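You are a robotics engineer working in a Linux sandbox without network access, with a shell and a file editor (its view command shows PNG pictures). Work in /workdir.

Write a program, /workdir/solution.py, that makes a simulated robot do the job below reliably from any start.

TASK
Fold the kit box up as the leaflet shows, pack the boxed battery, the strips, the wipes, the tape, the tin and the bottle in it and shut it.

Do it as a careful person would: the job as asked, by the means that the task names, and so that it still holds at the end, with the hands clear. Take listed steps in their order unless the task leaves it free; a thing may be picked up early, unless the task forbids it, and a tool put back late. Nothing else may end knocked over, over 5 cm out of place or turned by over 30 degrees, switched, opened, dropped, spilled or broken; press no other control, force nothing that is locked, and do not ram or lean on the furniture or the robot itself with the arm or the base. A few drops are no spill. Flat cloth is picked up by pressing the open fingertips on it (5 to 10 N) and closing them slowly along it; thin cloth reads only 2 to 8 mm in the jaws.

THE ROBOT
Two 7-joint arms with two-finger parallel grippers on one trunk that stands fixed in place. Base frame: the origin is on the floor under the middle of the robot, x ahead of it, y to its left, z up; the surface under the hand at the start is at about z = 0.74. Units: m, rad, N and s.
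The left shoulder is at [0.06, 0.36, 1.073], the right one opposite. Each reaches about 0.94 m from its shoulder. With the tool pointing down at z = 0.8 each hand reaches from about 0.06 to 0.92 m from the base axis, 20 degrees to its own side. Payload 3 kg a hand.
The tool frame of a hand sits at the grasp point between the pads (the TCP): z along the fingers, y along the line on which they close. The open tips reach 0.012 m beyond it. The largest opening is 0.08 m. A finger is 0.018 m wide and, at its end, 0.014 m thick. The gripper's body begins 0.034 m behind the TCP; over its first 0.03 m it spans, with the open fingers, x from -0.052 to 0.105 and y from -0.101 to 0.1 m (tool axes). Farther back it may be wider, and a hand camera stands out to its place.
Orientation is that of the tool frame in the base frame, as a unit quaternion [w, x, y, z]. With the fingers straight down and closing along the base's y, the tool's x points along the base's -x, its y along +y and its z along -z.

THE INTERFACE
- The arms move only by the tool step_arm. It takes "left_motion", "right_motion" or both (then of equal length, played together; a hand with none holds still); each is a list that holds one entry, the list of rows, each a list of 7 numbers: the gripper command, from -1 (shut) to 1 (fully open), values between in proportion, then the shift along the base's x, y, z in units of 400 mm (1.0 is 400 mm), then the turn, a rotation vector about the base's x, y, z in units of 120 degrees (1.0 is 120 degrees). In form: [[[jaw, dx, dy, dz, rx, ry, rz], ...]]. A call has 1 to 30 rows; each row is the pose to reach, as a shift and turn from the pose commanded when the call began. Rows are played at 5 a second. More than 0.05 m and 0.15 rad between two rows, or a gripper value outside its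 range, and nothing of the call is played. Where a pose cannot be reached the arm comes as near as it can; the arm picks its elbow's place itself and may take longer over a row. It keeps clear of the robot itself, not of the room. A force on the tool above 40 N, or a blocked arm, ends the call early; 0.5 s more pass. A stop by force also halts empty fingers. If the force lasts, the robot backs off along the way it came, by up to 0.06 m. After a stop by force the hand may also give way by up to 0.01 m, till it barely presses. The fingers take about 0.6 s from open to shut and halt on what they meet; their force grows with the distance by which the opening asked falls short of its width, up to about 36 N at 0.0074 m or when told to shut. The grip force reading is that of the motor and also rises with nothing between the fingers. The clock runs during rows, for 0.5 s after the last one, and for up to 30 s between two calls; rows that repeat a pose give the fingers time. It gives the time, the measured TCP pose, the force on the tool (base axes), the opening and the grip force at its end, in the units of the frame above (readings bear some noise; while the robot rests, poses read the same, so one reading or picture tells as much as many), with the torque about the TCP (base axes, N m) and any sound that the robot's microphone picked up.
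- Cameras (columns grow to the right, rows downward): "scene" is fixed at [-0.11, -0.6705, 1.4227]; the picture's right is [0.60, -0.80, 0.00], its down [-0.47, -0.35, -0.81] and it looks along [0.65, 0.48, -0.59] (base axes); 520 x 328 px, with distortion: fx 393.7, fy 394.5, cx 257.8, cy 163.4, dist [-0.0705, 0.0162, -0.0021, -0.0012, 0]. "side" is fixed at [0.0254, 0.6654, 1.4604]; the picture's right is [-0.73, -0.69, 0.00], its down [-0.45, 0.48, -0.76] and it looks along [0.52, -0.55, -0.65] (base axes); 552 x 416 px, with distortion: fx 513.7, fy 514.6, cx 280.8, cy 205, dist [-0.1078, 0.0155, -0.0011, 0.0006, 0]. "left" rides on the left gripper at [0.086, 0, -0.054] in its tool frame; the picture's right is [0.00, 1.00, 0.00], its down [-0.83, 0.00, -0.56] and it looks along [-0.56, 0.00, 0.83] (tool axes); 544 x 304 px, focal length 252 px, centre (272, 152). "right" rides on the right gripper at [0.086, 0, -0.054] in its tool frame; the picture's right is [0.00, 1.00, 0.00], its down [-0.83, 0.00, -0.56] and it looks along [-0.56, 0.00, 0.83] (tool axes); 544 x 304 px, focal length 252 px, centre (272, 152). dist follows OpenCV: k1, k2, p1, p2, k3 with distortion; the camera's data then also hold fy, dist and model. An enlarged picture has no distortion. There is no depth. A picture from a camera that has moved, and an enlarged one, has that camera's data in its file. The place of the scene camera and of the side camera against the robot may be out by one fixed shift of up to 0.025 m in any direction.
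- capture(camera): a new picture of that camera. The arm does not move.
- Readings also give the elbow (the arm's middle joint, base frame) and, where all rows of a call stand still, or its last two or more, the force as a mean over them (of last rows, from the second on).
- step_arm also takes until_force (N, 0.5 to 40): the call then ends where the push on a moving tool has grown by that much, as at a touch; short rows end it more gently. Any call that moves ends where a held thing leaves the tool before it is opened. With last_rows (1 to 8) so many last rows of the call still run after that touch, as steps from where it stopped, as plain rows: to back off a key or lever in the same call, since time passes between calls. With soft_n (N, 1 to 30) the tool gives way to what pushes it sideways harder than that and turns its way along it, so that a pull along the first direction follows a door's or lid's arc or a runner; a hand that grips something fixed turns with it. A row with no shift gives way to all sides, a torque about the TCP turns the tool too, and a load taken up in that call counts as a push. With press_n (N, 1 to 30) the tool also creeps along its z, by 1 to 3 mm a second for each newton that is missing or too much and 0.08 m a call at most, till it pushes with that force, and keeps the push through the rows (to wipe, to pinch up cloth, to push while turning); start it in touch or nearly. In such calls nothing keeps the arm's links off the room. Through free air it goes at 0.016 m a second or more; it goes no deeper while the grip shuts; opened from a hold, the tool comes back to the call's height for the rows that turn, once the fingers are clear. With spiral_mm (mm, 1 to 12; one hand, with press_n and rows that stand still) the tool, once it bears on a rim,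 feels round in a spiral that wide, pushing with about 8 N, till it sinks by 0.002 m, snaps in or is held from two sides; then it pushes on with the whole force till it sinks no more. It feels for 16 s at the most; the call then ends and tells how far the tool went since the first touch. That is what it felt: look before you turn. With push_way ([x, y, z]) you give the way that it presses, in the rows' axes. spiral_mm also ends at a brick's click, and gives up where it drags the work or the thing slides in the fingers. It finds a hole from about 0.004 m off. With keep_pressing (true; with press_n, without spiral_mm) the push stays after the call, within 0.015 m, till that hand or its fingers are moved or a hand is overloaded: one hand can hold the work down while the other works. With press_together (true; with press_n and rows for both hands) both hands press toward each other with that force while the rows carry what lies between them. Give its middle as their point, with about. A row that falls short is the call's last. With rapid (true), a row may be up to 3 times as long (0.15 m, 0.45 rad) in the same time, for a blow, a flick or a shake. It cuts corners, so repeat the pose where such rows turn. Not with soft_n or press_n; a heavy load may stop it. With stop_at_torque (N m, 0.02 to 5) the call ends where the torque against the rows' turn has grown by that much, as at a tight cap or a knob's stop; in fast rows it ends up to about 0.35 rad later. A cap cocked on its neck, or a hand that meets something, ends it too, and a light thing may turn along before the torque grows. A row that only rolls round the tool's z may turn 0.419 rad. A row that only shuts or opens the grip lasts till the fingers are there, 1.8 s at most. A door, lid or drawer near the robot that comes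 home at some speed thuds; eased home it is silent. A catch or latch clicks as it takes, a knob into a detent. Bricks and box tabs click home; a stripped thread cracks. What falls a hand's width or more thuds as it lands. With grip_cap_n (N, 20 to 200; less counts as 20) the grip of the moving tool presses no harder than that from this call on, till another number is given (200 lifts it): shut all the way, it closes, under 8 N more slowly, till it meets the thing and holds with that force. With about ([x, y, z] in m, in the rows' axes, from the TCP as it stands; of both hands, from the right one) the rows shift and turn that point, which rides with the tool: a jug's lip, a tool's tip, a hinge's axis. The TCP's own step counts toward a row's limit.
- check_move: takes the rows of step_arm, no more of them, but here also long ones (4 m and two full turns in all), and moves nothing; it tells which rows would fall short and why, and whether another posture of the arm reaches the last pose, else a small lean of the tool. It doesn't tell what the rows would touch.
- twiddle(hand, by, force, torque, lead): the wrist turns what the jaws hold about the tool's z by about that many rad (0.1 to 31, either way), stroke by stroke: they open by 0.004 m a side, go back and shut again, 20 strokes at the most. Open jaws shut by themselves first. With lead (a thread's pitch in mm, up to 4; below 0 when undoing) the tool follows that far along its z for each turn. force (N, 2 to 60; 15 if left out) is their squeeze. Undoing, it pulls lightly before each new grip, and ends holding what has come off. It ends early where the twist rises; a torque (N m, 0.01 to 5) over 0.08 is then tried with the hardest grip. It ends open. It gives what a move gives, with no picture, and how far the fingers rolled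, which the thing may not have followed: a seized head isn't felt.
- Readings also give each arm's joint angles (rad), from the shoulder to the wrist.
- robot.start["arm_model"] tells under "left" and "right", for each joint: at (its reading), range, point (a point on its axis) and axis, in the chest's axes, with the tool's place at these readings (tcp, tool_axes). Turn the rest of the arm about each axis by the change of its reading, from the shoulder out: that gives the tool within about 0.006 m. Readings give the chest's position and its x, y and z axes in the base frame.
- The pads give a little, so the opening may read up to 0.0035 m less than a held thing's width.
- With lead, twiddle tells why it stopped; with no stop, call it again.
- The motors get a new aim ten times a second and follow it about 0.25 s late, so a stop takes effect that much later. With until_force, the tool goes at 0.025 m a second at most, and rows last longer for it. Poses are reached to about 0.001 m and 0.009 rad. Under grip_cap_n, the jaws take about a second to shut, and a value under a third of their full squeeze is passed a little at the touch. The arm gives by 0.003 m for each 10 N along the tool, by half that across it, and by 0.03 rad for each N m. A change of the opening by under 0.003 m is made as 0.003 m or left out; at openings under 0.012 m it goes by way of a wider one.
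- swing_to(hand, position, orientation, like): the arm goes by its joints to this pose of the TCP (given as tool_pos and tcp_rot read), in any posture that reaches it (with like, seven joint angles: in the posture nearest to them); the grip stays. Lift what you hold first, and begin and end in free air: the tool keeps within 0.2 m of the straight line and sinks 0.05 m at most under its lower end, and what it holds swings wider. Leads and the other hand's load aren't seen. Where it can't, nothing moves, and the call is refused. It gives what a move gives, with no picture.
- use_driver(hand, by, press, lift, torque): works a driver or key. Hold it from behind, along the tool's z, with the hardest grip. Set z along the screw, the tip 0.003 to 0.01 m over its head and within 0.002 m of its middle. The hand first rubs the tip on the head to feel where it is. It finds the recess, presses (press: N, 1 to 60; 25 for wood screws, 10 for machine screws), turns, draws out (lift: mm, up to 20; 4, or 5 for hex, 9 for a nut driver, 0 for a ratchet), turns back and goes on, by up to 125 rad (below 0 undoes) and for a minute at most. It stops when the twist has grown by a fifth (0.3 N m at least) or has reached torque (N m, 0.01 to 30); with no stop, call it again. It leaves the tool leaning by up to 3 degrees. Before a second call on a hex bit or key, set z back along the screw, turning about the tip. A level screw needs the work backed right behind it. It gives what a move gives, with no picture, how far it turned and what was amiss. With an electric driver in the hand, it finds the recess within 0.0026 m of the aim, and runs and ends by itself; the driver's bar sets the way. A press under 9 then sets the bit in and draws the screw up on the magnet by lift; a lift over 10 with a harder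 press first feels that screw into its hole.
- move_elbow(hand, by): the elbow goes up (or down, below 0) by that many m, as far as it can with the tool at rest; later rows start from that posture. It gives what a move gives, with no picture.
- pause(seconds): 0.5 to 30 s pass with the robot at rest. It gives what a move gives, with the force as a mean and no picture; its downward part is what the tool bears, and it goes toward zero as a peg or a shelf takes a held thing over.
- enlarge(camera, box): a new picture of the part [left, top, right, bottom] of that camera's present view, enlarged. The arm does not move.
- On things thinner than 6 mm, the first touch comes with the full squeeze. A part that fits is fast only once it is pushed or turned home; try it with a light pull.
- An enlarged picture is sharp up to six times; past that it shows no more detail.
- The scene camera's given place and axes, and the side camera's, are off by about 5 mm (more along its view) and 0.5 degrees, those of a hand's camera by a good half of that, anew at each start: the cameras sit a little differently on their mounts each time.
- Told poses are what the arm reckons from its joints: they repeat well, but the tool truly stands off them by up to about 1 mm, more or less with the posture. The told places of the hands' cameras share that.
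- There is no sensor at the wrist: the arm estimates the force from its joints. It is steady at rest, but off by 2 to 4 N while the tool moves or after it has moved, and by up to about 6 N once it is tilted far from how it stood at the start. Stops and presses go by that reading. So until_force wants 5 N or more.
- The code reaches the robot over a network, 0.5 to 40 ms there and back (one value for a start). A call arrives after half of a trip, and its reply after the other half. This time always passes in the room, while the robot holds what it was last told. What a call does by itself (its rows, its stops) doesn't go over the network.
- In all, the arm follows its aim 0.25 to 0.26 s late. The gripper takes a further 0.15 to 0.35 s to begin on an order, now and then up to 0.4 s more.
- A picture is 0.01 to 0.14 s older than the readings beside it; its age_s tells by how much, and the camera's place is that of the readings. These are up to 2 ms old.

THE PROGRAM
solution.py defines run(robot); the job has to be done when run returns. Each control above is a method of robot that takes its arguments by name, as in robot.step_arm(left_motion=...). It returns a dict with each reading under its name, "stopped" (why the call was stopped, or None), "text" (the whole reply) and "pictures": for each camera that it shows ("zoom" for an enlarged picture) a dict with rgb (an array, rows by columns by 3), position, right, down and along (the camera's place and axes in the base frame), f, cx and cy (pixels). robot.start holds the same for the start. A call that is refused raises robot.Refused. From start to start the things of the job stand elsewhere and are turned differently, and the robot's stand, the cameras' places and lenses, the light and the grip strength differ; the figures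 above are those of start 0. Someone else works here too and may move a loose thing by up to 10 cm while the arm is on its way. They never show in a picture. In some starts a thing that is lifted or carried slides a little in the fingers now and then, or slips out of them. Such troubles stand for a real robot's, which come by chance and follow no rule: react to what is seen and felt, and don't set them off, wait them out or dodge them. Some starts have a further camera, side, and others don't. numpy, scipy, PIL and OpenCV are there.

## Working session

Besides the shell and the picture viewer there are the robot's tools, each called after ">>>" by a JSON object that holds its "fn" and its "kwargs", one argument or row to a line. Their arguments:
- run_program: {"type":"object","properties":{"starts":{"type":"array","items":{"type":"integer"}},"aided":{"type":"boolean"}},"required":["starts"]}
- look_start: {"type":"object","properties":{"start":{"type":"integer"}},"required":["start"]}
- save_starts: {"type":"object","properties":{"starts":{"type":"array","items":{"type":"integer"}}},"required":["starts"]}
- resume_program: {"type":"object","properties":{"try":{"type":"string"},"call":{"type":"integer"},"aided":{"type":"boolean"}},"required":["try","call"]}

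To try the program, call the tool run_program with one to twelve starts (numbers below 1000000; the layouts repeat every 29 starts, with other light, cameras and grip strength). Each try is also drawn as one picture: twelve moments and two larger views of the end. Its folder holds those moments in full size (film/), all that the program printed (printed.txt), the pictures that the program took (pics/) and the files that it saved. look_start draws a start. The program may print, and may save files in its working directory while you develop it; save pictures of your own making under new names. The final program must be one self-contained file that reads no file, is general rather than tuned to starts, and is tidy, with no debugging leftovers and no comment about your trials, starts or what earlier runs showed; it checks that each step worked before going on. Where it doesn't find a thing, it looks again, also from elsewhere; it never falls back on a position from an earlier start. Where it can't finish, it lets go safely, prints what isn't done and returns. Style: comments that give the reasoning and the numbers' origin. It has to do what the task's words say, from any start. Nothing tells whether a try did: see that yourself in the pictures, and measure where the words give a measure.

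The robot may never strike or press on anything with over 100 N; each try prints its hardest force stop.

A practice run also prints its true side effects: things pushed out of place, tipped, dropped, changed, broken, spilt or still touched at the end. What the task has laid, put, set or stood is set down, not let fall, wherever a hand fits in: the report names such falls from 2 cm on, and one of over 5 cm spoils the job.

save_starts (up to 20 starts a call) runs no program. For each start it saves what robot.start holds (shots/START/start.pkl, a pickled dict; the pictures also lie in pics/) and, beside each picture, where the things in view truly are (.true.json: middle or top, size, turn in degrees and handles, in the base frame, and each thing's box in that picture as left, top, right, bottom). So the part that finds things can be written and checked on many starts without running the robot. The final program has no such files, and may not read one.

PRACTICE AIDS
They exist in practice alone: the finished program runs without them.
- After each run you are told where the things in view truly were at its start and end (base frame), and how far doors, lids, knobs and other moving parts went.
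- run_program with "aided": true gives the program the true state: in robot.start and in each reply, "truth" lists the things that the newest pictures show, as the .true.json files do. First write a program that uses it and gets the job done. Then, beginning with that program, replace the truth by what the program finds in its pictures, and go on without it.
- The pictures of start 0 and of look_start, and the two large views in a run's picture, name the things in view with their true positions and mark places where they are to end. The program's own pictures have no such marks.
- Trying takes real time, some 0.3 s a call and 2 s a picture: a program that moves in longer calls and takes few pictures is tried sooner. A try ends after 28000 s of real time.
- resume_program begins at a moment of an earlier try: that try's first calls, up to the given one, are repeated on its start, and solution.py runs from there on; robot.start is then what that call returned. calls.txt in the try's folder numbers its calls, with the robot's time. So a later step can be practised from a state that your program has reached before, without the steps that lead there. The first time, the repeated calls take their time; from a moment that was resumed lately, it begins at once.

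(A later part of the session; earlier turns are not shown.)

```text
truly, at the start (base frame, m): kit box middle [0.572, -0.02, 0.741], turned -154.0 degrees; boxed battery middle [0.485, 0.414, 0.748], turned -77.0 degrees; kit box inside top [0.572, -0.022, 0.743], turned -154.0 degrees; strips middle [0.617, -0.448, 0.748], turned -88.0 degrees; wipes middle [0.542, 0.275, 0.749], turned -88.0 degrees; tape middle [0.511, -0.484, 0.75], turned -149.0 degrees; tin middle [0.7, 0.37, 0.749], turned 148.0 degrees; bottle middle [0.862, -0.392, 0.749], turned 41.0 degrees; kit box right lid wing middle [0.56, -0.277, 0.741], turned to 0.0 degrees (shut 90.0, open 0.0); kit box right back ear middle [0.502, -0.18, 0.741], turned to 0.0 degrees (shut 90.0, open 0.0); kit box lid middle [0.668, -0.222, 0.741], turned to 0.0 degrees (shut 90.0, open 0.0); kit box back wall middle [0.621, -0.124, 0.741], turned to -0.0 degrees (shut 90.0, open 0.0); kit box lid flap middle [0.713, -0.316, 0.741], turned to 0.0 degrees (shut 90.0, open 0.0); kit box right side middle [0.453, -0.077, 0.741], turned to 0.0 degrees (shut 90.0, open 0.0); kit box left lid wing middle [0.779, -0.172, 0.741], turned to 0.0 degrees (shut 90.0, open 0.0); kit box inner wall middle [0.498, 0.133, 0.741], turned to -0.0 degrees (shut 90.0, open 0.0)
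truly, at the end (base frame, m): kit box middle [0.518, 0.039, 0.741], turned -173.0 degrees; boxed battery middle [0.556, 0.068, 0.751], turned 7.0 degrees; kit box inside top [0.518, 0.037, 0.743], turned -173.0 degrees; strips middle [0.527, -0.001, 0.751], turned 97.0 degrees; wipes middle [0.469, 0.026, 0.752], turned 7.0 degrees; tape middle [0.459, 0.078, 0.753], turned -51.0 degrees; tin middle [0.514, 0.246, 0.76], turned 85.0 degrees; bottle middle [0.862, -0.392, 0.749], turned 41.0 degrees; kit box lid flap middle [0.55, -0.231, 0.871], turned to 75.1 degrees (shut 90.0, open 0.0); kit box right lid wing middle [0.44, -0.17, 0.827], turned to 90.0 degrees (shut 90.0, open 0.0); kit box lid middle [0.543, -0.165, 0.808], turned to 1.6 degrees (shut 90.0, open 0.0); kit box wall top middle [0.508, 0.124, 0.792], turned to 89.8 degrees (shut 90.0, open 0.0); kit box right front ear middle [0.431, 0.115, 0.767], turned to 89.6 degrees (shut 90.0, open 0.0)
truly, parts that move: kit box right lid wing turns from 90 (shut) to 0 (open) degrees: 0 at the start, -0.1 to 163.7 on the way, 90 at the end; kit box right back ear turns from 90 (shut) to 0 (open) degrees: 0 at the start, -45.3 to 158.3 on the way, 94.1 at the end; kit box lid turns from 90 (shut) to 0 (open) degrees: 0 at the start, -0.2 to 15.3 on the way, 1.6 at the end; kit box back wall turns from 90 (shut) to 0 (open) degrees: -0 at the start, -1 to 35.9 on the way, 28.9 at the end; kit box lid flap turns from 90 (shut) to 0 (open) degrees: 0 at the start, 0 to 129.6 on the way, 75.1 at the end; kit box right side turns from 90 (shut) to 0 (open) degrees: 0 at the start, 0 to 151 on the way, 89.2 at the end; kit box left lid wing turns from 90 (shut) to 0 (open) degrees: 0 at the start, 0 to 159.9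 on the way, 94.2 at the end; kit box inner wall turns from 90 (shut) to 0 (open) degrees: -0 at the start, -3.1 to 107.4 on the way, 89.4 at the end
Stopped because the tin is not seen from close by. Not done: tin, bottle, count, lid

start 1120: the program ran to its end; ended at 1515 s after 794 calls; force stops 7, the hardest at 48 N; side effects: kit battery was dropped, not set down; boxed battery was let fall 6 cm into its place; picture: runs/085_start1120/film.png
truly, at the start (base frame, m): kit box middle [0.449, 0.016, 0.741], turned 174.0 degrees; boxed battery middle [0.364, 0.314, 0.748], turned 171.0 degrees; kit box inside top [0.449, 0.014, 0.743], turned 174.0 degrees; strips middle [0.695, -0.348, 0.748], turned 64.0 degrees; wipes middle [0.497, 0.313, 0.749], turned -29.0 degrees; tape middle [0.602, -0.372, 0.75], turned -111.0 degrees; tin middle [0.602, 0.235, 0.749], turned 112.0 degrees; bottle middle [0.31, -0.384, 0.749], turned 39.0 degrees; kit box left lid wing middle [0.545, -0.222, 0.741], turned to 0.0 degrees (shut 90.0, open 0.0); kit box inner wall middle [0.467, 0.186, 0.741], turned to -0.0 degrees (shut 90.0, open 0.0); kit box wall top middle [0.464, 0.158, 0.741], turned to -0.0 degrees (shut 90.0, open 0.0); kit box front wall middle [0.461, 0.13, 0.741], turned to -0.0 degrees (shut 90.0, open 0.0); kit box left front ear middle [0.592, 0.116, 0.741], turned to -0.0 degrees (shut 90.0, open 0.0); kit box left back ear middle [0.567, -0.111, 0.741], turned to 0.0 degrees (shut 90.0, open 0.0); kit box lid middle [0.425, -0.206, 0.741], turned to 0.0 degrees (shut 90.0, open 0.0); box leaflet middle [0.782, -0.075, 0.873], turned -92.0 degrees
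truly, at the end (base frame, m): kit box middle [0.46, 0.065, 0.741], turned 179.0 degrees; boxed battery middle [0.508, 0.09, 0.751], turned 180.0 degrees; kit box inside top [0.46, 0.064, 0.743], turned 179.0 degrees; strips middle [0.464, 0.024, 0.751], turned 89.0 degrees; wipes middle [0.407, 0.059, 0.752], turned 179.0 degrees; tape middle [0.408, 0.113, 0.753], turned 145.0 degrees; tin middle [0.405, 0.01, 0.752], turned 6.0 degrees; bottle middle [0.52, 0.023, 0.752], turned 88.0 degrees; kit box lid flap middle [0.461, 0.141, 0.813], turned to 88.8 degrees (shut 90.0, open 0.0); kit box lid middle [0.459, 0.055, 0.812], turned to 79.6 degrees (shut 90.0, open 0.0); kit box wall top middle [0.462, 0.151, 0.792], turned to 89.7 degrees (shut 90.0, open 0.0); kit box back wall middle [0.458, -0.025, 0.767], turned to 86.2 degrees (shut 90.0, open 0.0); kit box inner wall middle [0.462, 0.148, 0.767], turned to 89.4 degrees (shut 90.0, open 0.0); kit box front wall middle [0.462, 0.155, 0.767], turned to 89.4 degrees (shut 90.0, open 0.0); kit box left lid wing middle [0.56, 0.06, 0.794], turned to 94.3 degrees (shut 90.0, open 0.0); kit box right lid wing middle [0.357, 0.065, 0.794], turned to 87.7 degrees (shut 90.0, open 0.0)
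truly, parts that move: kit box left lid wing turns from 90 (shut) to 0 (open) degrees: 0 at the start, 0 to 160.7 on the way, 94.3 at the end; kit box inner wall turns from 90 (shut) to 0 (open) degrees: -0 at the start, -1 to 103.2 on the way, 89.4 at the end; kit box wall top turns from 90 (shut) to 0 (open) degrees: -0 at the start, -0.3 to 97.7 on the way, 89.7 at the end; kit box front wall turns from 90 (shut) to 0 (open) degrees: -0 at the start, -0.7 to 91.5 on the way, 89.4 at the end; kit box left front ear turns from 90 (shut) to 0 (open) degrees: -0 at the start, -21.6 to 151.2 on the way, 89.6 at the end; kit box left back ear turns from 90 (shut) to 0 (open) degrees: 0 at the start, -7.7 to 157.1 on the way, 89.3 at the end; kit box lid turns from 90 (shut) to 0 (open) degrees: 0 at the start, -0.9 to 86.8 on the way, 79.6 at the end; kit box lid flap turns from 90 (shut) to 0 (open) degrees: 0 at the start, 0 to 127.2 on the way, 88.8 at the end
Stopped because stopped in row 20 (left hand): the force on the tool passed its limit at 44 N (the readings are from after the stop); the commanded pose is now the measured one. Not done: lid

start 1121: the program ran to its end; ended at 1572 s after 842 calls; force stops 8, the hardest at 51 N; side effects: kit battery was dropped, not set down; boxed battery was let fall 5 cm into its place; picture: runs/085_start1121/film.png
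truly, at the start (base frame, m): kit box middle [0.551, 0.086, 0.741], turned -167.0 degrees; boxed battery middle [0.523, 0.422, 0.748], turned 29.0 degrees; kit box inside top [0.551, 0.085, 0.743], turned -167.0 degrees; strips middle [0.524, -0.382, 0.748], turned -125.0 degrees; wipes middle [0.676, 0.393, 0.749], turned -82.0 degrees; tape middle [0.519, -0.493, 0.75], turned 114.0 degrees; tin middle [0.387, 0.369, 0.749], turned -28.0 degrees; bottle middle [0.709, -0.324, 0.749], turned 89.0 degrees; kit box inner wall middle [0.512, 0.252, 0.741], turned to -0.0 degrees (shut 90.0, open 0.0); kit box wall top middle [0.518, 0.225, 0.741], turned to -0.0 degrees (shut 90.0, open 0.0); kit box front wall middle [0.524, 0.198, 0.741], turned to -0.0 degrees (shut 90.0, open 0.0); kit box left front ear middle [0.652, 0.228, 0.741], turned to -0.0 degrees (shut 90.0, open 0.0); kit box right lid wing middle [0.484, -0.162, 0.741], turned to 0.0 degrees (shut 90.0, open 0.0); kit box left side middle [0.679, 0.116, 0.741], turned to 0.0 degrees (shut 90.0, open 0.0); kit box lid middle [0.602, -0.131, 0.741], turned to 0.0 degrees (shut 90.0, open 0.0); kit box right front ear middle [0.396, 0.168, 0.741], turned to -0.0 degrees (shut 90.0, open 0.0)
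truly, at the end (base frame, m): kit box middle [0.516, 0.078, 0.741], turned 178.0 degrees; boxed battery middle [0.558, 0.1, 0.751], turned -1.0 degrees; kit box inside top [0.516, 0.077, 0.743], turned 178.0 degrees; strips middle [0.518, 0.034, 0.751], turned -92.0 degrees; wipes middle [0.46, 0.073, 0.752], turned 176.0 degrees; tape middle [0.461, 0.123, 0.753], turned -158.0 degrees; tin middle [0.452, 0.029, 0.752], turned -121.0 degrees; bottle middle [0.579, 0.04, 0.752], turned -91.0 degrees; kit box lid flap middle [0.511, -0.114, 0.937], turned to 74.5 degrees (shut 90.0, open 0.0); kit box lid middle [0.511, -0.088, 0.849], turned to 19.3 degrees (shut 90.0, open 0.0); kit box right lid wing middle [0.406, -0.07, 0.861], turned to 78.1 degrees (shut 90.0, open 0.0); kit box left lid wing middle [0.613, -0.076, 0.861], turned to 94.1 degrees (shut 90.0, open 0.0); kit box wall top middle [0.519, 0.164, 0.792], turned to 85.6 degrees (shut 90.0, open 0.0); kit box inner wall middle [0.518, 0.16, 0.767], turned to 93.5 degrees (shut 90.0, open 0.0); kit box front wall middle [0.519, 0.168, 0.767], turned to 89.4 degrees (shut 90.0, open 0.0); kit box back wall middle [0.513, -0.029, 0.758], turned to 42.0 degrees (shut 90.0, open 0.0)
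truly, parts that move: kit box inner wall turns from 90 (shut) to 0 (open) degrees: -0 at the start, -1.5 to 102.8 on the way, 93.5 at the end; kit box wall top turns from 90 (shut) to 0 (open) degrees: -0 at the start, -0.3 to 96.4 on the way, 85.6 at the end; kit box front wall turns from 90 (shut) to 0 (open) degrees: -0 at the start, -0.5 to 91.1 on the way, 89.4 at the end; kit box left front ear turns from 90 (shut) to 0 (open) degrees: -0 at the start, -22.8 to 149.2 on the way, 89.6 at the end; kit box right lid wing turns from 90 (shut) to 0 (open) degrees: 0 at the start, 0 to 164.1 on the way, 78.1 at the end; kit box left side turns from 90 (shut) to 0 (open) degrees: 0 at the start, 0 to 144.4 on the way, 89 at the end; kit box lid turns from 90 (shut) to 0 (open) degrees: 0 at the start, -0.1 to 39.9 on the way, 19.3 at the end; kit box right front ear turns from 90 (shut) to 0 (open) degrees: -0 at the start, -18.2 to 149.9 on the way, 89.6 at the end
Stopped because stopped in row 10 (right hand): the force on the tool passed its limit at 46 N (the readings are from after the stop); the commanded pose is now the measured one. Not done: lid

start 1122: the program ran to its end; ended at 1310 s after 713 calls; force stops 1, the hardest at 40 N; side effects: none; picture: runs/085_start1122/film.png
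truly, at the start (base frame, m): kit box middle [0.523, 0.017, 0.741], turned -171.0 degrees; boxed battery middle [0.409, 0.316, 0.748], turned 124.0 degrees; kit box inside top [0.523, 0.015, 0.743], turned -171.0 degrees; strips middle [0.534, -0.42, 0.748], turned 76.0 degrees; wipes middle [0.623, 0.318, 0.749], turned 34.0 degrees; tape middle [0.384, -0.314, 0.75], turned -172.0 degrees; tin middle [0.521, 0.334, 0.749], turned 56.0 degrees; bottle middle [0.439, -0.364, 0.749], turned 90.0 degrees; kit box lid flap middle [0.574, -0.307, 0.741], turned to 0.0 degrees (shut 90.0, open 0.0); kit box lid middle [0.558, -0.204, 0.741], turned to 0.0 degrees (shut 90.0, open 0.0); kit box inner wall middle [0.496, 0.185, 0.741], turned to -0.0 degrees (shut 90.0, open 0.0); kit box left lid wing middle [0.679, -0.188, 0.741], turned to 0.0 degrees (shut 90.0, open 0.0); kit box right lid wing middle [0.439, -0.226, 0.741], turned to 0.0 degrees (shut 90.0, open 0.0); kit box wall top middle [0.501, 0.158, 0.741], turned to -0.0 degrees (shut 90.0, open 0.0); kit box front wall middle [0.505, 0.13, 0.741], turned to -0.0 degrees (shut 90.0, open 0.0); kit box back wall middle [0.541, -0.096, 0.741], turned to -0.0 degrees (shut 90.0, open 0.0)
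truly, at the end (base frame, m): kit box middle [0.511, 0.054, 0.741], turned -179.0 degrees; boxed battery middle [0.556, 0.079, 0.751], turned -178.0 degrees; kit box inside top [0.511, 0.052, 0.743], turned -179.0 degrees; strips middle [0.517, 0.014, 0.751], turned 91.0 degrees; wipes middle [0.46, 0.047, 0.752], turned 0.0 degrees; tape middle [0.457, 0.1, 0.753], turned -21.0 degrees; tin middle [0.456, -0.006, 0.752], turned -33.0 degrees; bottle middle [0.572, 0.018, 0.752], turned -89.0 degrees; kit box wall top middle [0.509, 0.14, 0.792], turned to 88.3 degrees (shut 90.0, open 0.0); kit box right front ear middle [0.432, 0.139, 0.767], turned to 89.6 degrees (shut 90.0, open 0.0); kit box lid flap middle [0.51, 0.132, 0.771], turned to 87.4 degrees (shut 90.0, open 0.0); kit box front wall middle [0.509, 0.143, 0.767], turned to 89.4 degrees (shut 90.0, open 0.0); kit box inner wall middle [0.51, 0.136, 0.767], turned to 90.9 degrees (shut 90.0, open 0.0); kit box right lid wing middle [0.408, 0.049, 0.772], turned to 88.4 degrees (shut 90.0, open 0.0); kit box lid middle [0.511, 0.047, 0.792], turned to 92.3 degrees (shut 90.0, open 0.0); kit box right side middle [0.404, 0.052, 0.767], turned to 89.3 degrees (shut 90.0, open 0.0)
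truly, parts that move: kit box lid flap turns from 90 (shut) to 0 (open) degrees: 0 at the start, 0 to 128 on the way, 87.4 at the end; kit box lid turns from 90 (shut) to 0 (open) degrees: 0 at the start, -2.5 to 92.3 on the way, 92.3 at the end; kit box inner wall turns from 90 (shut) to 0 (open) degrees: -0 at the start, -3.1 to 107 on the way, 90.9 at the end; kit box left lid wing turns from 90 (shut) to 0 (open) degrees: 0 at the start, 0 to 160 on the way, 93.8 at the end; kit box right lid wing turns from 90 (shut) to 0 (open) degrees: 0 at the start, 0 to 163.7 on the way, 88.4 at the end; kit box wall top turns from 90 (shut) to 0 (open) degrees: -0 at the start, -0.3 to 97.7 on the way, 88.3 at the end; kit box front wall turns from 90 (shut) to 0 (open) degrees: -0 at the start, -1.1 to 90.8 on the way, 89.4 at the end; kit box back wall turns from 90 (shut) to 0 (open) degrees: -0 at the start, -0.3 to 90.6 on the way, 87.7 at the end

start 1123: the program ran to its end; ended at 1420 s after 762 calls; force stops 1, the hardest at 40 N; side effects: tin was let fall 4 cm into its place; picture: runs/085_start1123/film.png
truly, at the start (base frame, m): kit box middle [0.62, -0.004, 0.741], turned -161.0 degrees; boxed battery middle [0.462, 0.497, 0.748], turned -86.0 degrees; kit box inside top [0.62, -0.006, 0.743], turned -161.0 degrees; strips middle [0.452, -0.364, 0.748], turned 74.0 degrees; wipes middle [0.754, 0.346, 0.749], turned 163.0 degrees; tape middle [0.669, -0.462, 0.75], turned 81.0 degrees; tin middle [0.573, 0.367, 0.749], turned -37.0 degrees; bottle middle [0.481, -0.251, 0.749], turned -62.0 degrees; kit box right lid wing middle [0.579, -0.258, 0.741], turned to 0.0 degrees (shut 90.0, open 0.0); kit box right back ear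 middle [0.533, -0.155, 0.741], turned to 0.0 degrees (shut 90.0, open 0.0); kit box lid middle [0.693, -0.215, 0.741], turned to 0.0 degrees (shut 90.0, open 0.0); kit box lid flap middle [0.727, -0.314, 0.741], turned to 0.0 degrees (shut 90.0, open 0.0); kit box back wall middle [0.657, -0.112, 0.741], turned to -0.0 degrees (shut 90.0, open 0.0); kit box right side middle [0.495, -0.047, 0.741], turned to 0.0 degrees (shut 90.0, open 0.0); kit box left lid wing middle [0.809, -0.179, 0.741], turned to 0.0 degrees (shut 90.0, open 0.0); kit box inner wall middle [0.564, 0.157, 0.741], turned to -0.0 degrees (shut 90.0, open 0.0)
truly, at the end (base frame, m): kit box middle [0.546, 0.118, 0.741], turned -171.0 degrees; boxed battery middle [0.58, 0.15, 0.751], turned 10.0 degrees; kit box inside top [0.547, 0.117, 0.743], turned -171.0 degrees; strips middle [0.56, 0.078, 0.751], turned 96.0 degrees; wipes middle [0.497, 0.104, 0.752], turned -171.0 degrees; tape middle [0.486, 0.157, 0.753], turned 179.0 degrees; tin middle [0.5, 0.055, 0.752], turned -79.0 degrees; bottle middle [0.732, 0.124, 0.749], turned 90.0 degrees; kit box lid flap middle [0.587, -0.141, 0.884], turned to 73.7 degrees (shut 90.0, open 0.0); kit box wall top middle [0.533, 0.203, 0.792], turned to 89.6 degrees (shut 90.0, open 0.0); kit box right front ear middle [0.457, 0.191, 0.767], turned to 89.6 degrees (shut 90.0, open 0.0); kit box front wall middle [0.533, 0.207, 0.767], turned to 89.4 degrees (shut 90.0, open 0.0); kit box inner wall middle [0.534, 0.2, 0.767], turned to 89.5 degrees (shut 90.0, open 0.0); side cheek middle [0.525, -0.625, 0.787], turned 0.0 degrees; kit box left front ear middle [0.61, 0.215, 0.767], turned to 89.6 degrees (shut 90.0, open 0.0); kit box right lid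 wing middle [0.474, -0.087, 0.835], turned to 87.0 degrees (shut 90.0, open 0.0)
truly, parts that move: kit box right lid wing turns from 90 (shut) to 0 (open) degrees: 0 at the start, -0.1 to 161.8 on the way, 87 at the end; kit box right back ear turns from 90 (shut) to 0 (open) degrees: 0 at the start, -36.4 to 160.3 on the way, 95.4 at the end; kit box lid turns from 90 (shut) to 0 (open) degrees: 0 at the start, -0.9 to 14.4 on the way, -0.7 at the end; kit box lid flap turns from 90 (shut) to 0 (open) degrees: 0 at the start, 0 to 126.7 on the way, 73.7 at the end; kit box back wall turns from 90 (shut) to 0 (open) degrees: -0 at the start, -0.3 to 36.3 on the way, 34.9 at the end; kit box right side turns from 90 (shut) to 0 (open) degrees: 0 at the start, 0 to 148.8 on the way, 89.1 at the end; kit box left lid wing turns from 90 (shut) to 0 (open) degrees: 0 at the start, 0 to 159.6 on the way, 93.8 at the end; kit box inner wall turns from 90 (shut) to 0 (open) degrees: -0 at the start, -3.2 to 106.2 on the way, 89.5 at the end
Stopped because there is no room to take the bottle. Not done: bottle, count, lid

start 1124: the program ran to its end; ended at 1561 s after 833 calls; force stops 0; side effects: kit battery was dropped, not set down; boxed battery was let fall 6 cm into its place; picture: runs/085_start1124/film.png
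truly, at the start (base frame, m): kit box middle [0.55, 0.13, 0.741], turned 142.0 degrees; boxed battery middle [0.643, 0.358, 0.748], turned -24.0 degrees; kit box inside top [0.549, 0.129, 0.743], turned 142.0 degrees; strips middle [0.551, -0.255, 0.748], turned -170.0 degrees; wipes middle [0.849, 0.234, 0.749], turned 141.0 degrees; tape middle [0.504, -0.382, 0.75], turned -46.0 degrees; tin middle [0.811, 0.398, 0.749], turned 88.0 degrees; bottle middle [0.473, -0.239, 0.749], turned -91.0 degrees; kit box right front ear middle [0.517, 0.302, 0.741], turned to 0.0 degrees (shut 90.0, open 0.0); kit box inner wall middle [0.654, 0.265, 0.741], turned to -0.0 degrees (shut 90.0, open 0.0); kit box wall top middle [0.637, 0.243, 0.741], turned to -0.0 degrees (shut 90.0, open 0.0); kit box front wall middle [0.62, 0.22, 0.741], turned to -0.0 degrees (shut 90.0, open 0.0); kit box right side middle [0.446, 0.211, 0.741], turned to 0.0 degrees (shut 90.0, open 0.0); kit box left lid wing middle [0.506, -0.123, 0.741], turned to 0.0 degrees (shut 90.0, open 0.0); kit box left front ear middle [0.724, 0.14, 0.741], turned to -0.0 degrees (shut 90.0, open 0.0); kit box left back ear middle [0.584, -0.04, 0.741], turned to 0.0 degrees (shut 90.0, open 0.0)
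truly, at the end (base frame, m): kit box middle [0.51, 0.145, 0.741], turned -179.0 degrees; boxed battery middle [0.549, 0.174, 0.751], turned 5.0 degrees; kit box inside top [0.51, 0.143, 0.743], turned -179.0 degrees; strips middle [0.513, 0.109, 0.751], turned -90.0 degrees; wipes middle [0.457, 0.14, 0.752], turned -179.0 degrees; tape middle [0.453, 0.192, 0.753], turned 46.0 degrees; tin middle [0.455, 0.087, 0.752], turned -56.0 degrees; kit box wall top middle [0.508, 0.231, 0.792], turned to 87.9 degrees (shut 90.0, open 0.0); kit box right front ear middle [0.431, 0.229, 0.767], turned to 89.6 degrees (shut 90.0, open 0.0); kit box lid flap middle [0.508, 0.222, 0.772], turned to 88.0 degrees (shut 90.0, open 0.0); kit box right lid wing middle [0.407, 0.14, 0.773], turned to 88.8 degrees (shut 90.0, open 0.0); kit box front wall middle [0.508, 0.234, 0.767], turned to 89.4 degrees (shut 90.0, open 0.0); kit box inner wall middle [0.508, 0.227, 0.767], turned to 91.3 degrees (shut 90.0, open 0.0); kit box right side middle [0.403, 0.143, 0.767], turned to 89.3 degrees (shut 90.0, open 0.0); kit box lid middle [0.51, 0.138, 0.792], turned to 91.7 degrees (shut 90.0, open 0.0); kit box right back ear middle [0.432, 0.059, 0.767], turned to 92.2 degrees (shut 90.0, open 0.0)
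truly, parts that move: kit box right front ear turns from 90 (shut) to 0 (open) degrees: 0 at the start, -41.5 to 151.2 on the way, 89.6 at the end; kit box inner wall turns from 90 (shut) to 0 (open) degrees: -0 at the start, -1.6 to 101.6 on the way, 91.3 at the end; kit box wall top turns from 90 (shut) to 0 (open) degrees: -0 at the start, -0.3 to 97.8 on the way, 87.9 at the end; kit box front wall turns from 90 (shut) to 0 (open) degrees: -0 at the start, -2 to 90.7 on the way, 89.4 at the end; kit box right side turns from 90 (shut) to 0 (open) degrees: 0 at the start, 0 to 150 on the way, 89.3 at the end; kit box left lid wing turns from 90 (shut) to 0 (open) degrees: 0 at the start, 0 to 159.9 on the way, 94 at the end; kit box left front ear turns from 90 (shut) to 0 (open) degrees: -0 at the start, -25.2 to 151.2 on the way, 89.6 at the end; kit box left back ear turns from 90 (shut) to 0 (open) degrees: 0 at the start, -9.8 to 156.8 on the way, 92.4 at the end
```

```bash
cd /workdir; for s in 1113 1114 1115 1116 1117 1118 1119 1120 1121 1122 1123 1124; do echo "--- $s"; grep -E "DROP|LIES|FALLEN|UPSET|drag |uncover|FAILED|FINISHED|Traceback" runs/085_start$s/log.txt | grep -v "forced drop" | sed -e 's/!!!! UPSET Upset//' -e 's/(#[0-9]*)//' | cut -c1-118 ; done | head -190
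```

```text
--- 1113
('stopped in row 24 (left hand): the force on the tool passed its limit at 40 N (the readings are from af ['fold_front
  DROP strips 14/26 [0.0, 220.0, 189.0]
  LIES strips [0.0, 152.0, 44.0] tilt 26 yaw -90
#425 FALLEN strips score 0.93 err [0.0, 1.0, 2.0] tilt 27 yaw 1 true [1.0, 151.0, 44.0] tilt 26 
#446 FALLEN strips score 0.95 err [1.0, 0.0, 2.0] tilt 2 yaw 0 true [-3.0, 403.0, 8.0] tilt 0 
  DROP wipes 12/18 [37.0, -16.0, 47.0]
  LIES wipes [41.0, -16.0, 21.0] tilt 18 yaw 0
#493 FALLEN wipes score 0.91 err [-2.0, -1.0, -0.0] tilt 16 yaw 0 true [40.0, -16.0, 21.0] tilt 18 
#514 FALLEN wipes score 0.93 err [-0.0, -1.0, 0.0] tilt 1 yaw -1 true [44.0, -148.0, 9.0] tilt 0 
  DROP tin 15/21 [54.0, 54.0, 69.0]
  LIES tin [54.0, 55.0, 12.0] tilt 0 yaw 11
#573 FALLEN tin score 0.93 err [-1.0, -2.0, -3.0] tilt 0 yaw  true [53.0, 55.0, 12.0] tilt 0 
('a finger met something beside the tin') ['recover', 'put_aside', 'pick']
#599 FALLEN tin score 0.93 err [-1.0, -2.0, -3.0] tilt 0 yaw  true [53.0, 56.0, 12.0] tilt 0 
#626 FALLEN tin score 0.81 err [1.0, -2.0, 0.0] tilt 0 yaw  true [-157.0, 70.0, 9.0] tilt 0 
FINISHED
--- 1114
  DROP wipes 8/13 [-187.0, -216.0, 45.0]
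  LIES wipes [-187.0, -216.0, 9.0] tilt 0 yaw -174
#423 FALLEN wipes score 0.91 err [-1.0, -1.0, 0.0] tilt 0 yaw 1 true [-187.0, -216.0, 9.0] tilt 0 
  DROP tin 12/23 [16.0, -39.0, 77.0]
  LIES tin [1.0, -39.0, 29.0] tilt 0 yaw -20
#482 FALLEN tin score 0.84 err [-1.0, 2.0, -1.0] tilt 1 yaw  true [1.0, -39.0, 29.0] tilt 0 
#504 FALLEN tin score 0.82 err [-0.0, 0.0, 0.0] tilt 0 yaw  true [4.0, -143.0, 9.0] tilt 0 
  DROP bottle 15/29 [-0.0, 192.0, 189.0]
  LIES bottle [1.0, 94.0, 17.0] tilt 21 yaw 4
#548 FALLEN bottle score 0.85 err [1.0, 1.0, -3.0] tilt 6 yaw 0 true [1.0, 93.0, 17.0] tilt 21 
  drag [20.  1.  0.] 8 strain 0 False
#567 FALLEN bottle score 0.75 err [2.0, 1.0, 0.0] tilt 5 yaw -3 true [21.0, 88.0, 12.0] tilt 0 
  drag [4. 9. 0.] 106 strain 1 False
#587 FALLEN bottle score 0.83 err [1.0, -0.0, 0.0] tilt 12 yaw -2 true [25.0, 96.0, 12.0] tilt 0 
  drag [-5. -0.  0.] 20 strain 1 False
#606 FALLEN bottle score 0.83 err [1.0, 1.0, -1.0] tilt 0 yaw 1 true [21.0, 94.0, 12.0] tilt 0 
  drag [-3.  4.  0.] 104 strain 1 False
#625 FALLEN bottle score 0.84 err [1.0, 0.0, -1.0] tilt 5 yaw -1 true [18.0, 98.0, 12.0] tilt 0 
  drag [ 3. -4.  0.] 107 strain 1 False
#644 FALLEN bottle score 0.85 err [1.0, 1.0, 0.0] tilt 16 yaw 0 true [21.0, 93.0, 12.0] tilt 0 
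  drag [5. 0. 0.] 19 strain 1 False
('the bottle cannot be taken where it has fallen') ['recover']
#671 FALLEN bottle score 0.80 err [1.0, 0.0, -1.0] tilt 2 yaw 1 true [25.0, 94.0, 12.0] tilt 0 
('a finger met something beside the bottle') ['recover', 'put_aside', 'pick']
#695 FALLEN bottle score 0.79 err [3.0, 0.0, -1.0] tilt 2 yaw -2 true [25.0, 93.0, 12.0] tilt 0 
#716 FALLEN bottle score 0.80 err [2.0, 2.0, -0.0] tilt 0 yaw 0 true [-162.0, 100.0, 9.0] tilt 0 
('the back wall has been knocked down') []
#736 FALLEN bottle score 0.80 err [0.0, 1.0, 0.0] tilt 0 yaw 0 true [-162.0, 101.0, 9.0] tilt 0 
('the back wall did not come up') ['fold_back']
#782 FALLEN bottle score 0.81 err [1.0, 2.0, 0.0] tilt 0 yaw 0 true [-162.0, 100.0, 9.0] tilt 0 
#819 FALLEN bottle score 0.81 err [2.0, 2.0, 0.0] tilt 0 yaw 0 true [-163.0, 100.0, 9.0] tilt 0 
FINISHED
--- 1115
('the far wing did not come up') ['fold_wing', 'fold_panel']
  DROP strips 21/25 [-5.0, 40.0, 47.0]
  LIES strips [-5.0, 38.0, 11.0] tilt 0 yaw 90
#437 FALLEN strips score 0.91 err [1.0, -2.0, 2.0] tilt 1 yaw 0 true [-5.0, 38.0, 11.0] tilt 0 
#460 FALLEN strips score 0.94 err [2.0, -2.0, 1.0] tilt 2 yaw 0 true [-171.0, 47.0, 8.0] tilt 0 
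  DROP tape 11/26 [0.0, 202.0, 189.0]
  LIES tape [-3.0, 96.0, 19.0] tilt 16 yaw 113
#516 FALLEN tape score 0.96 err [1.0, -1.0, 0.0] tilt 17 yaw  true [-3.0, 96.0, 19.0] tilt 16 
#537 FALLEN tape score 0.90 err [2.0, -1.0, 0.0] tilt 0 yaw  true [-165.0, 107.0, 10.0] tilt 0 
  DROP tin 8/24 [22.0, -173.0, 47.0]
  LIES tin [20.0, -160.0, 9.0] tilt 0 yaw -157
#582 FALLEN tin score 0.84 err [1.0, -1.0, 0.0] tilt 0 yaw  true [21.0, -160.0, 9.0] tilt 0 
FINISHED
--- 1116
('stopped in row 8 (left hand): the held thing left the tool; the commanded pose is now the measured one' ['pack', 'se
#422 FALLEN wipes score 0.96 err [-1.0, 2.0, 1.0] tilt 2 yaw 0 true [-157.0, -200.0, 9.0] tilt 0 
  DROP tape 13/26 [-0.0, 153.0, 167.0]
  LIES tape [5.0, 92.0, 20.0] tilt 19 yaw -157
#466 FALLEN tape score 0.69 err [0.0, 0.0, 1.0] tilt 32 yaw  true [4.0, 91.0, 20.0] tilt 19 
#487 FALLEN tape score 0.89 err [1.0, 0.0, 0.0] tilt 0 yaw  true [-168.0, 109.0, 10.0] tilt 0 
  DROP tin 13/19 [54.0, 54.0, 69.0]
  LIES tin [55.0, 57.0, 12.0] tilt 0 yaw 18
#532 FALLEN tin score 0.94 err [1.0, -0.0, -3.0] tilt 0 yaw  true [56.0, 58.0, 12.0] tilt 0 
#555 FALLEN tin score 0.87 err [2.0, 0.0, 0.0] tilt 0 yaw  true [-165.0, 32.0, 9.0] tilt 0 
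  DROP bottle 17/26 [-26.0, 74.0, 69.0]
  LIES bottle [-42.0, 70.0, 18.0] tilt 90 yaw 59
#600 FALLEN bottle score 0.83 err [-0.0, 2.0, 6.0] tilt 75 yaw 1 true [-42.0, 69.0, 18.0] tilt 90 
  drag [ 31. -16.   0.] 211 strain 2 True
#616 FALLEN bottle score 0.83 err [-2.0, 1.0, 6.0] tilt 81 yaw 3 true [-34.0, 66.0, 18.0] tilt 90 
  drag [ 32. -15.   0.] 210 strain 0 True
#632 FALLEN bottle score 0.85 err [-0.0, 2.0, 4.0] tilt 79 yaw 3 true [-36.0, 67.0, 18.0] tilt 90 
  drag [ 32. -15.   0.] 211 strain 1 True
#648 FALLEN bottle score 0.72 err [-2.0, 1.0, 8.0] tilt 85 yaw 4 true [-6.0, 52.0, 18.0] tilt 90 
#676 FALLEN bottle score 0.66 err [4.0, -0.0, 6.0] tilt 90 yaw 0 true [-44.0, -210.0, 15.0] tilt 90 
  drag [-35.   4.   0.] 4 strain 0 True
#693 FALLEN bottle score 0.80 err [0.0, 0.0, -0.0] tilt 0 yaw -1 true [-67.0, -207.0, 9.0] tilt 0 
('out of reach') ['shut', 'move', 'play2', 'play']
FINISHED
--- 1117
  DROP battery 14/21 [-40.0, -26.0, 77.0]
  LIES battery [-40.0, -24.0, 11.0] tilt 0 yaw 0
#450 FALLEN battery score 0.91 err [-3.0, -1.0, 2.0] tilt 10 yaw -1 true [-40.0, -23.0, 11.0] tilt 0 
#471 FALLEN battery score 0.69 err [-9.0, 0.0, 1.0] tilt 0 yaw 1 true [-171.0, -43.0, 8.0] tilt 0 
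  DROP strips 18/22 [-5.0, 40.0, 45.0]
  LIES strips [-5.0, 41.0, 11.0] tilt 0 yaw 91
#516 FALLEN strips score 0.94 err [1.0, -0.0, 2.0] tilt 3 yaw 0 true [-5.0, 39.0, 11.0] tilt 0 
#538 FALLEN strips score 0.90 err [0.0, 2.0, 2.0] tilt 2 yaw 0 true [-162.0, 61.0, 8.0] tilt 0 
  DROP tape 10/26 [0.0, 228.0, 189.0]
  LIES tape [4.0, 191.0, 34.0] tilt 170 yaw 60
#597 FALLEN tape score 0.97 err [0.0, -0.0, 2.0] tilt 8 yaw  true [3.0, 190.0, 34.0] tilt 170 
#618 FALLEN tape score 0.80 err [-0.0, -1.0, -1.0] tilt 0 yaw  true [19.0, 361.0, 11.0] tilt 178 
('the back wall has been knocked down') []
#637 FALLEN tape score 0.83 err [-0.0, -1.0, -0.0] tilt 0 yaw  true [20.0, 361.0, 11.0] tilt 178 
#682 FALLEN tape score 0.84 err [1.0, -1.0, 0.0] tilt 0 yaw  true [19.0, 360.0, 10.0] tilt 180 
FINISHED
--- 1118
  DROP battery 11/17 [-40.0, -26.0, 77.0]
  LIES battery [10.0, -215.0, 8.0] tilt 0 yaw -164
#396 FALLEN battery score 0.86 err [-2.0, 1.0, 0.0] tilt 0 yaw -1 true [11.0, -214.0, 8.0] tilt 0 
#407 FALLEN battery score 0.93 err [-2.0, -0.0, -2.0] tilt 0 yaw -1 true [11.0, -214.0, 8.0] tilt 0 
  DROP strips 9/22 [0.0, 240.0, 189.0]
  LIES strips [26.0, 191.0, 61.0] tilt 155 yaw -18
#450 FALLEN strips score 0.96 err [1.0, 0.0, 2.0] tilt 29 yaw 0 true [26.0, 190.0, 61.0] tilt 155 
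#474 FALLEN strips score 0.97 err [1.0, 0.0, 2.0] tilt 2 yaw 0 true [-48.0, 411.0, 8.0] tilt 180 
  DROP tin 16/25 [19.0, 18.0, 45.0]
  LIES tin [20.0, 22.0, 30.0] tilt 6 yaw -94
#549 FALLEN tin score 0.93 err [1.0, 0.0, -1.0] tilt 5 yaw  true [20.0, 22.0, 30.0] tilt 6 
#570 FALLEN tin score 0.81 err [-1.0, 1.0, 0.0] tilt 0 yaw  true [-156.0, 23.0, 9.0] tilt 0 
FINISHED
--- 1119
  DROP battery 15/21 [-40.0, -26.0, 77.0]
  LIES battery [-44.0, -25.0, 11.0] tilt 0 yaw -179
#393 FALLEN battery score 0.92 err [-5.0, -1.0, 1.0] tilt 2 yaw 1 true [-43.0, -24.0, 11.0] tilt 0 
#414 FALLEN battery score 0.66 err [2.0, -1.0, 0.0] tilt 0 yaw 0 true [-176.0, -7.0, 8.0] tilt 0 
  DROP strips 15/29 [0.0, 212.0, 197.0]
  LIES strips [7.0, 120.0, 29.0] tilt 29 yaw -126
#458 FALLEN strips score 0.95 err [-2.0, 1.0, 1.0] tilt 31 yaw -2 true [6.0, 119.0, 29.0] tilt 29 
#481 FALLEN strips score 0.94 err [-2.0, 2.0, 1.0] tilt 0 yaw 0 true [-169.0, 98.0, 8.0] tilt 0 
  DROP tin 12/25 [-38.0, -67.0, 77.0]
  LIES tin [-27.0, -69.0, 23.0] tilt 84 yaw -146
#557 FALLEN tin score 0.68 err [-2.0, -1.0, -2.0] tilt 89 yaw  true [-26.0, -68.0, 23.0] tilt 84 
('a finger met something beside the tin') ['recover', 'put_aside', 'pick']
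#581 FALLEN tin score 0.65 err [1.0, -1.0, -2.0] tilt 84 yaw  true [-25.0, -68.0, 23.0] tilt 84 
#606 FALLEN tin score 0.35 err [-1.0, -5.0, 3.0] tilt 70 yaw  true [-21.0, -208.0, 20.0] tilt 84 
('the tin is not seen from close by') ['recover', 'locate']
#659 FALLEN tin score 0.34 err [1.0, -3.0, 3.0] tilt 70 yaw  true [-20.0, -206.0, 20.0] tilt 84 
('the tin is not seen from close by') ['recover', 'locate']
#713 FALLEN tin score 0.34 err [1.0, -2.0, 3.0] tilt 70 yaw  true [-20.0, -207.0, 20.0] tilt 84 
('the tin is not seen from close by') ['recover', 'locate']
#766 FALLEN tin score 0.34 err [-2.0, -5.0, 2.0] tilt 70 yaw  true [-20.0, -206.0, 20.0] tilt 84 
('the tin is not seen from close by') ['recover', 'locate']
FAILED tin
  LIES tin [-20.0, -206.0, 20.0] tilt 84 yaw -102
--- 1120
  DROP battery 10/18 [-27.0, -48.0, 77.0]
  LIES battery [-31.0, -45.0, 11.0] tilt 0 yaw -1
#368 FALLEN battery score 0.94 err [-3.0, -2.0, -0.0] tilt 2 yaw 1 true [-31.0, -44.0, 11.0] tilt 0 
  drag [-0. 20.  0.] 8 strain 1 False
#387 FALLEN battery score 0.91 err [-3.0, -1.0, -0.0] tilt 4 yaw 0 true [-31.0, -28.0, 11.0] tilt 0 
  drag [-0. 10.  0.] 7 strain 1 False
#404 FALLEN battery score 0.89 err [-4.0, -1.0, 0.0] tilt 8 yaw -1 true [-31.0, -21.0, 11.0] tilt 0 
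#425 FALLEN battery score 0.61 err [9.0, 1.0, 1.0] tilt 0 yaw -1 true [-176.0, -27.0, 8.0] tilt 0 
('the battery is not in its place') ['pack']
  DROP wipes 5/17 [1.0, -156.0, 61.0]
  LIES wipes [3.0, -153.0, 9.0] tilt 0 yaw 164
#501 FALLEN wipes score 0.96 err [-0.0, -0.0, 1.0] tilt 0 yaw 2 true [3.0, -153.0, 9.0] tilt 0 
  DROP tape 20/26 [44.0, -23.0, 45.0]
  LIES tape [43.0, -41.0, 25.0] tilt 90 yaw -180
#557 FALLEN tape score 0.78 err [-1.0, -1.0, 2.0] tilt 88 yaw  true [43.0, -41.0, 25.0] tilt 90 
#581 FALLEN tape score 0.76 err [-0.0, 2.0, 0.0] tilt 88 yaw  true [34.0, -137.0, 22.0] tilt 90 
  drag [ -3. -35.   0.] 4 strain 0 True
#598 FALLEN tape score 0.93 err [0.0, 1.0, 0.0] tilt 0 yaw  true [33.0, -168.0, 10.0] tilt 0 
('stopped in row 20 (left hand): the force on the tool passed its limit at 44 N (the readings are from af ['shut', 'mo
('stopped in row 20 (left hand): the force on the tool passed its limit at 44 N (the readings are from af ['shut', 'mo
('stopped in row 20 (left hand): the force on the tool passed its limit at 46 N (the readings are from af ['shut', 'mo
('stopped in row 20 (left hand): the force on the tool passed its limit at 44 N (the readings are from af ['shut', 'mo
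('stopped in row 20 (left hand): the force on the tool passed its limit at 48 N (the readings are from af ['shut', 'mo
('stopped in row 20 (left hand): the force on the tool passed its limit at 44 N (the readings are from af ['shut', 'mo
FAILED lid
--- 1121
('stopped in row 4 (right hand): the force on the tool passed its limit at 40 N (the readings are from af ['fold_wing'
  DROP battery 12/21 [-36.0, -76.0, 77.0]
  LIES battery [-39.0, -27.0, 11.0] tilt 180 yaw -176
#396 FALLEN battery score 0.89 err [-4.0, -2.0, -0.0] tilt 1 yaw 0 true [-39.0, -26.0, 11.0] tilt 180 
#417 FALLEN battery score 0.69 err [0.0, -1.0, 0.0] tilt 0 yaw 0 true [-170.0, -78.0, 8.0] tilt 180 
  DROP strips 10/20 [0.0, 169.0, 197.0]
  LIES strips [1.0, 116.0, 30.0] tilt 30 yaw 64
#461 FALLEN strips score 0.97 err [1.0, -1.0, -0.0] tilt 31 yaw -1 true [2.0, 115.0, 30.0] tilt 30 
('the strips is not between the fingers') ['recover', 'put_aside', 'pick']
#484 FALLEN strips score 0.96 err [0.0, -1.0, 1.0] tilt 28 yaw -1 true [26.0, 108.0, 27.0] tilt 28 
('a finger met something beside the strips') ['recover', 'put_aside', 'pick']
#508 FALLEN strips score 0.96 err [1.0, -1.0, 1.0] tilt 30 yaw 0 true [26.0, 108.0, 27.0] tilt 28 
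('a finger met something beside the strips') ['recover', 'put_aside', 'pick']
#533 FALLEN strips score 0.96 err [1.0, -0.0, 1.0] tilt 29 yaw 0 true [26.0, 107.0, 27.0] tilt 28 
('a finger met something beside the strips') ['recover', 'put_aside', 'pick']
#557 FALLEN strips score 0.96 err [1.0, -0.0, 1.0] tilt 30 yaw 0 true [26.0, 107.0, 27.0] tilt 28 
#582 FALLEN strips score 0.95 err [2.0, 0.0, 1.0] tilt 0 yaw 1 true [-156.0, 100.0, 8.0] tilt 0 
  DROP wipes 13/21 [10.0, -61.0, 77.0]
  LIES wipes [56.0, -16.0, 12.0] tilt 180 yaw 109
```

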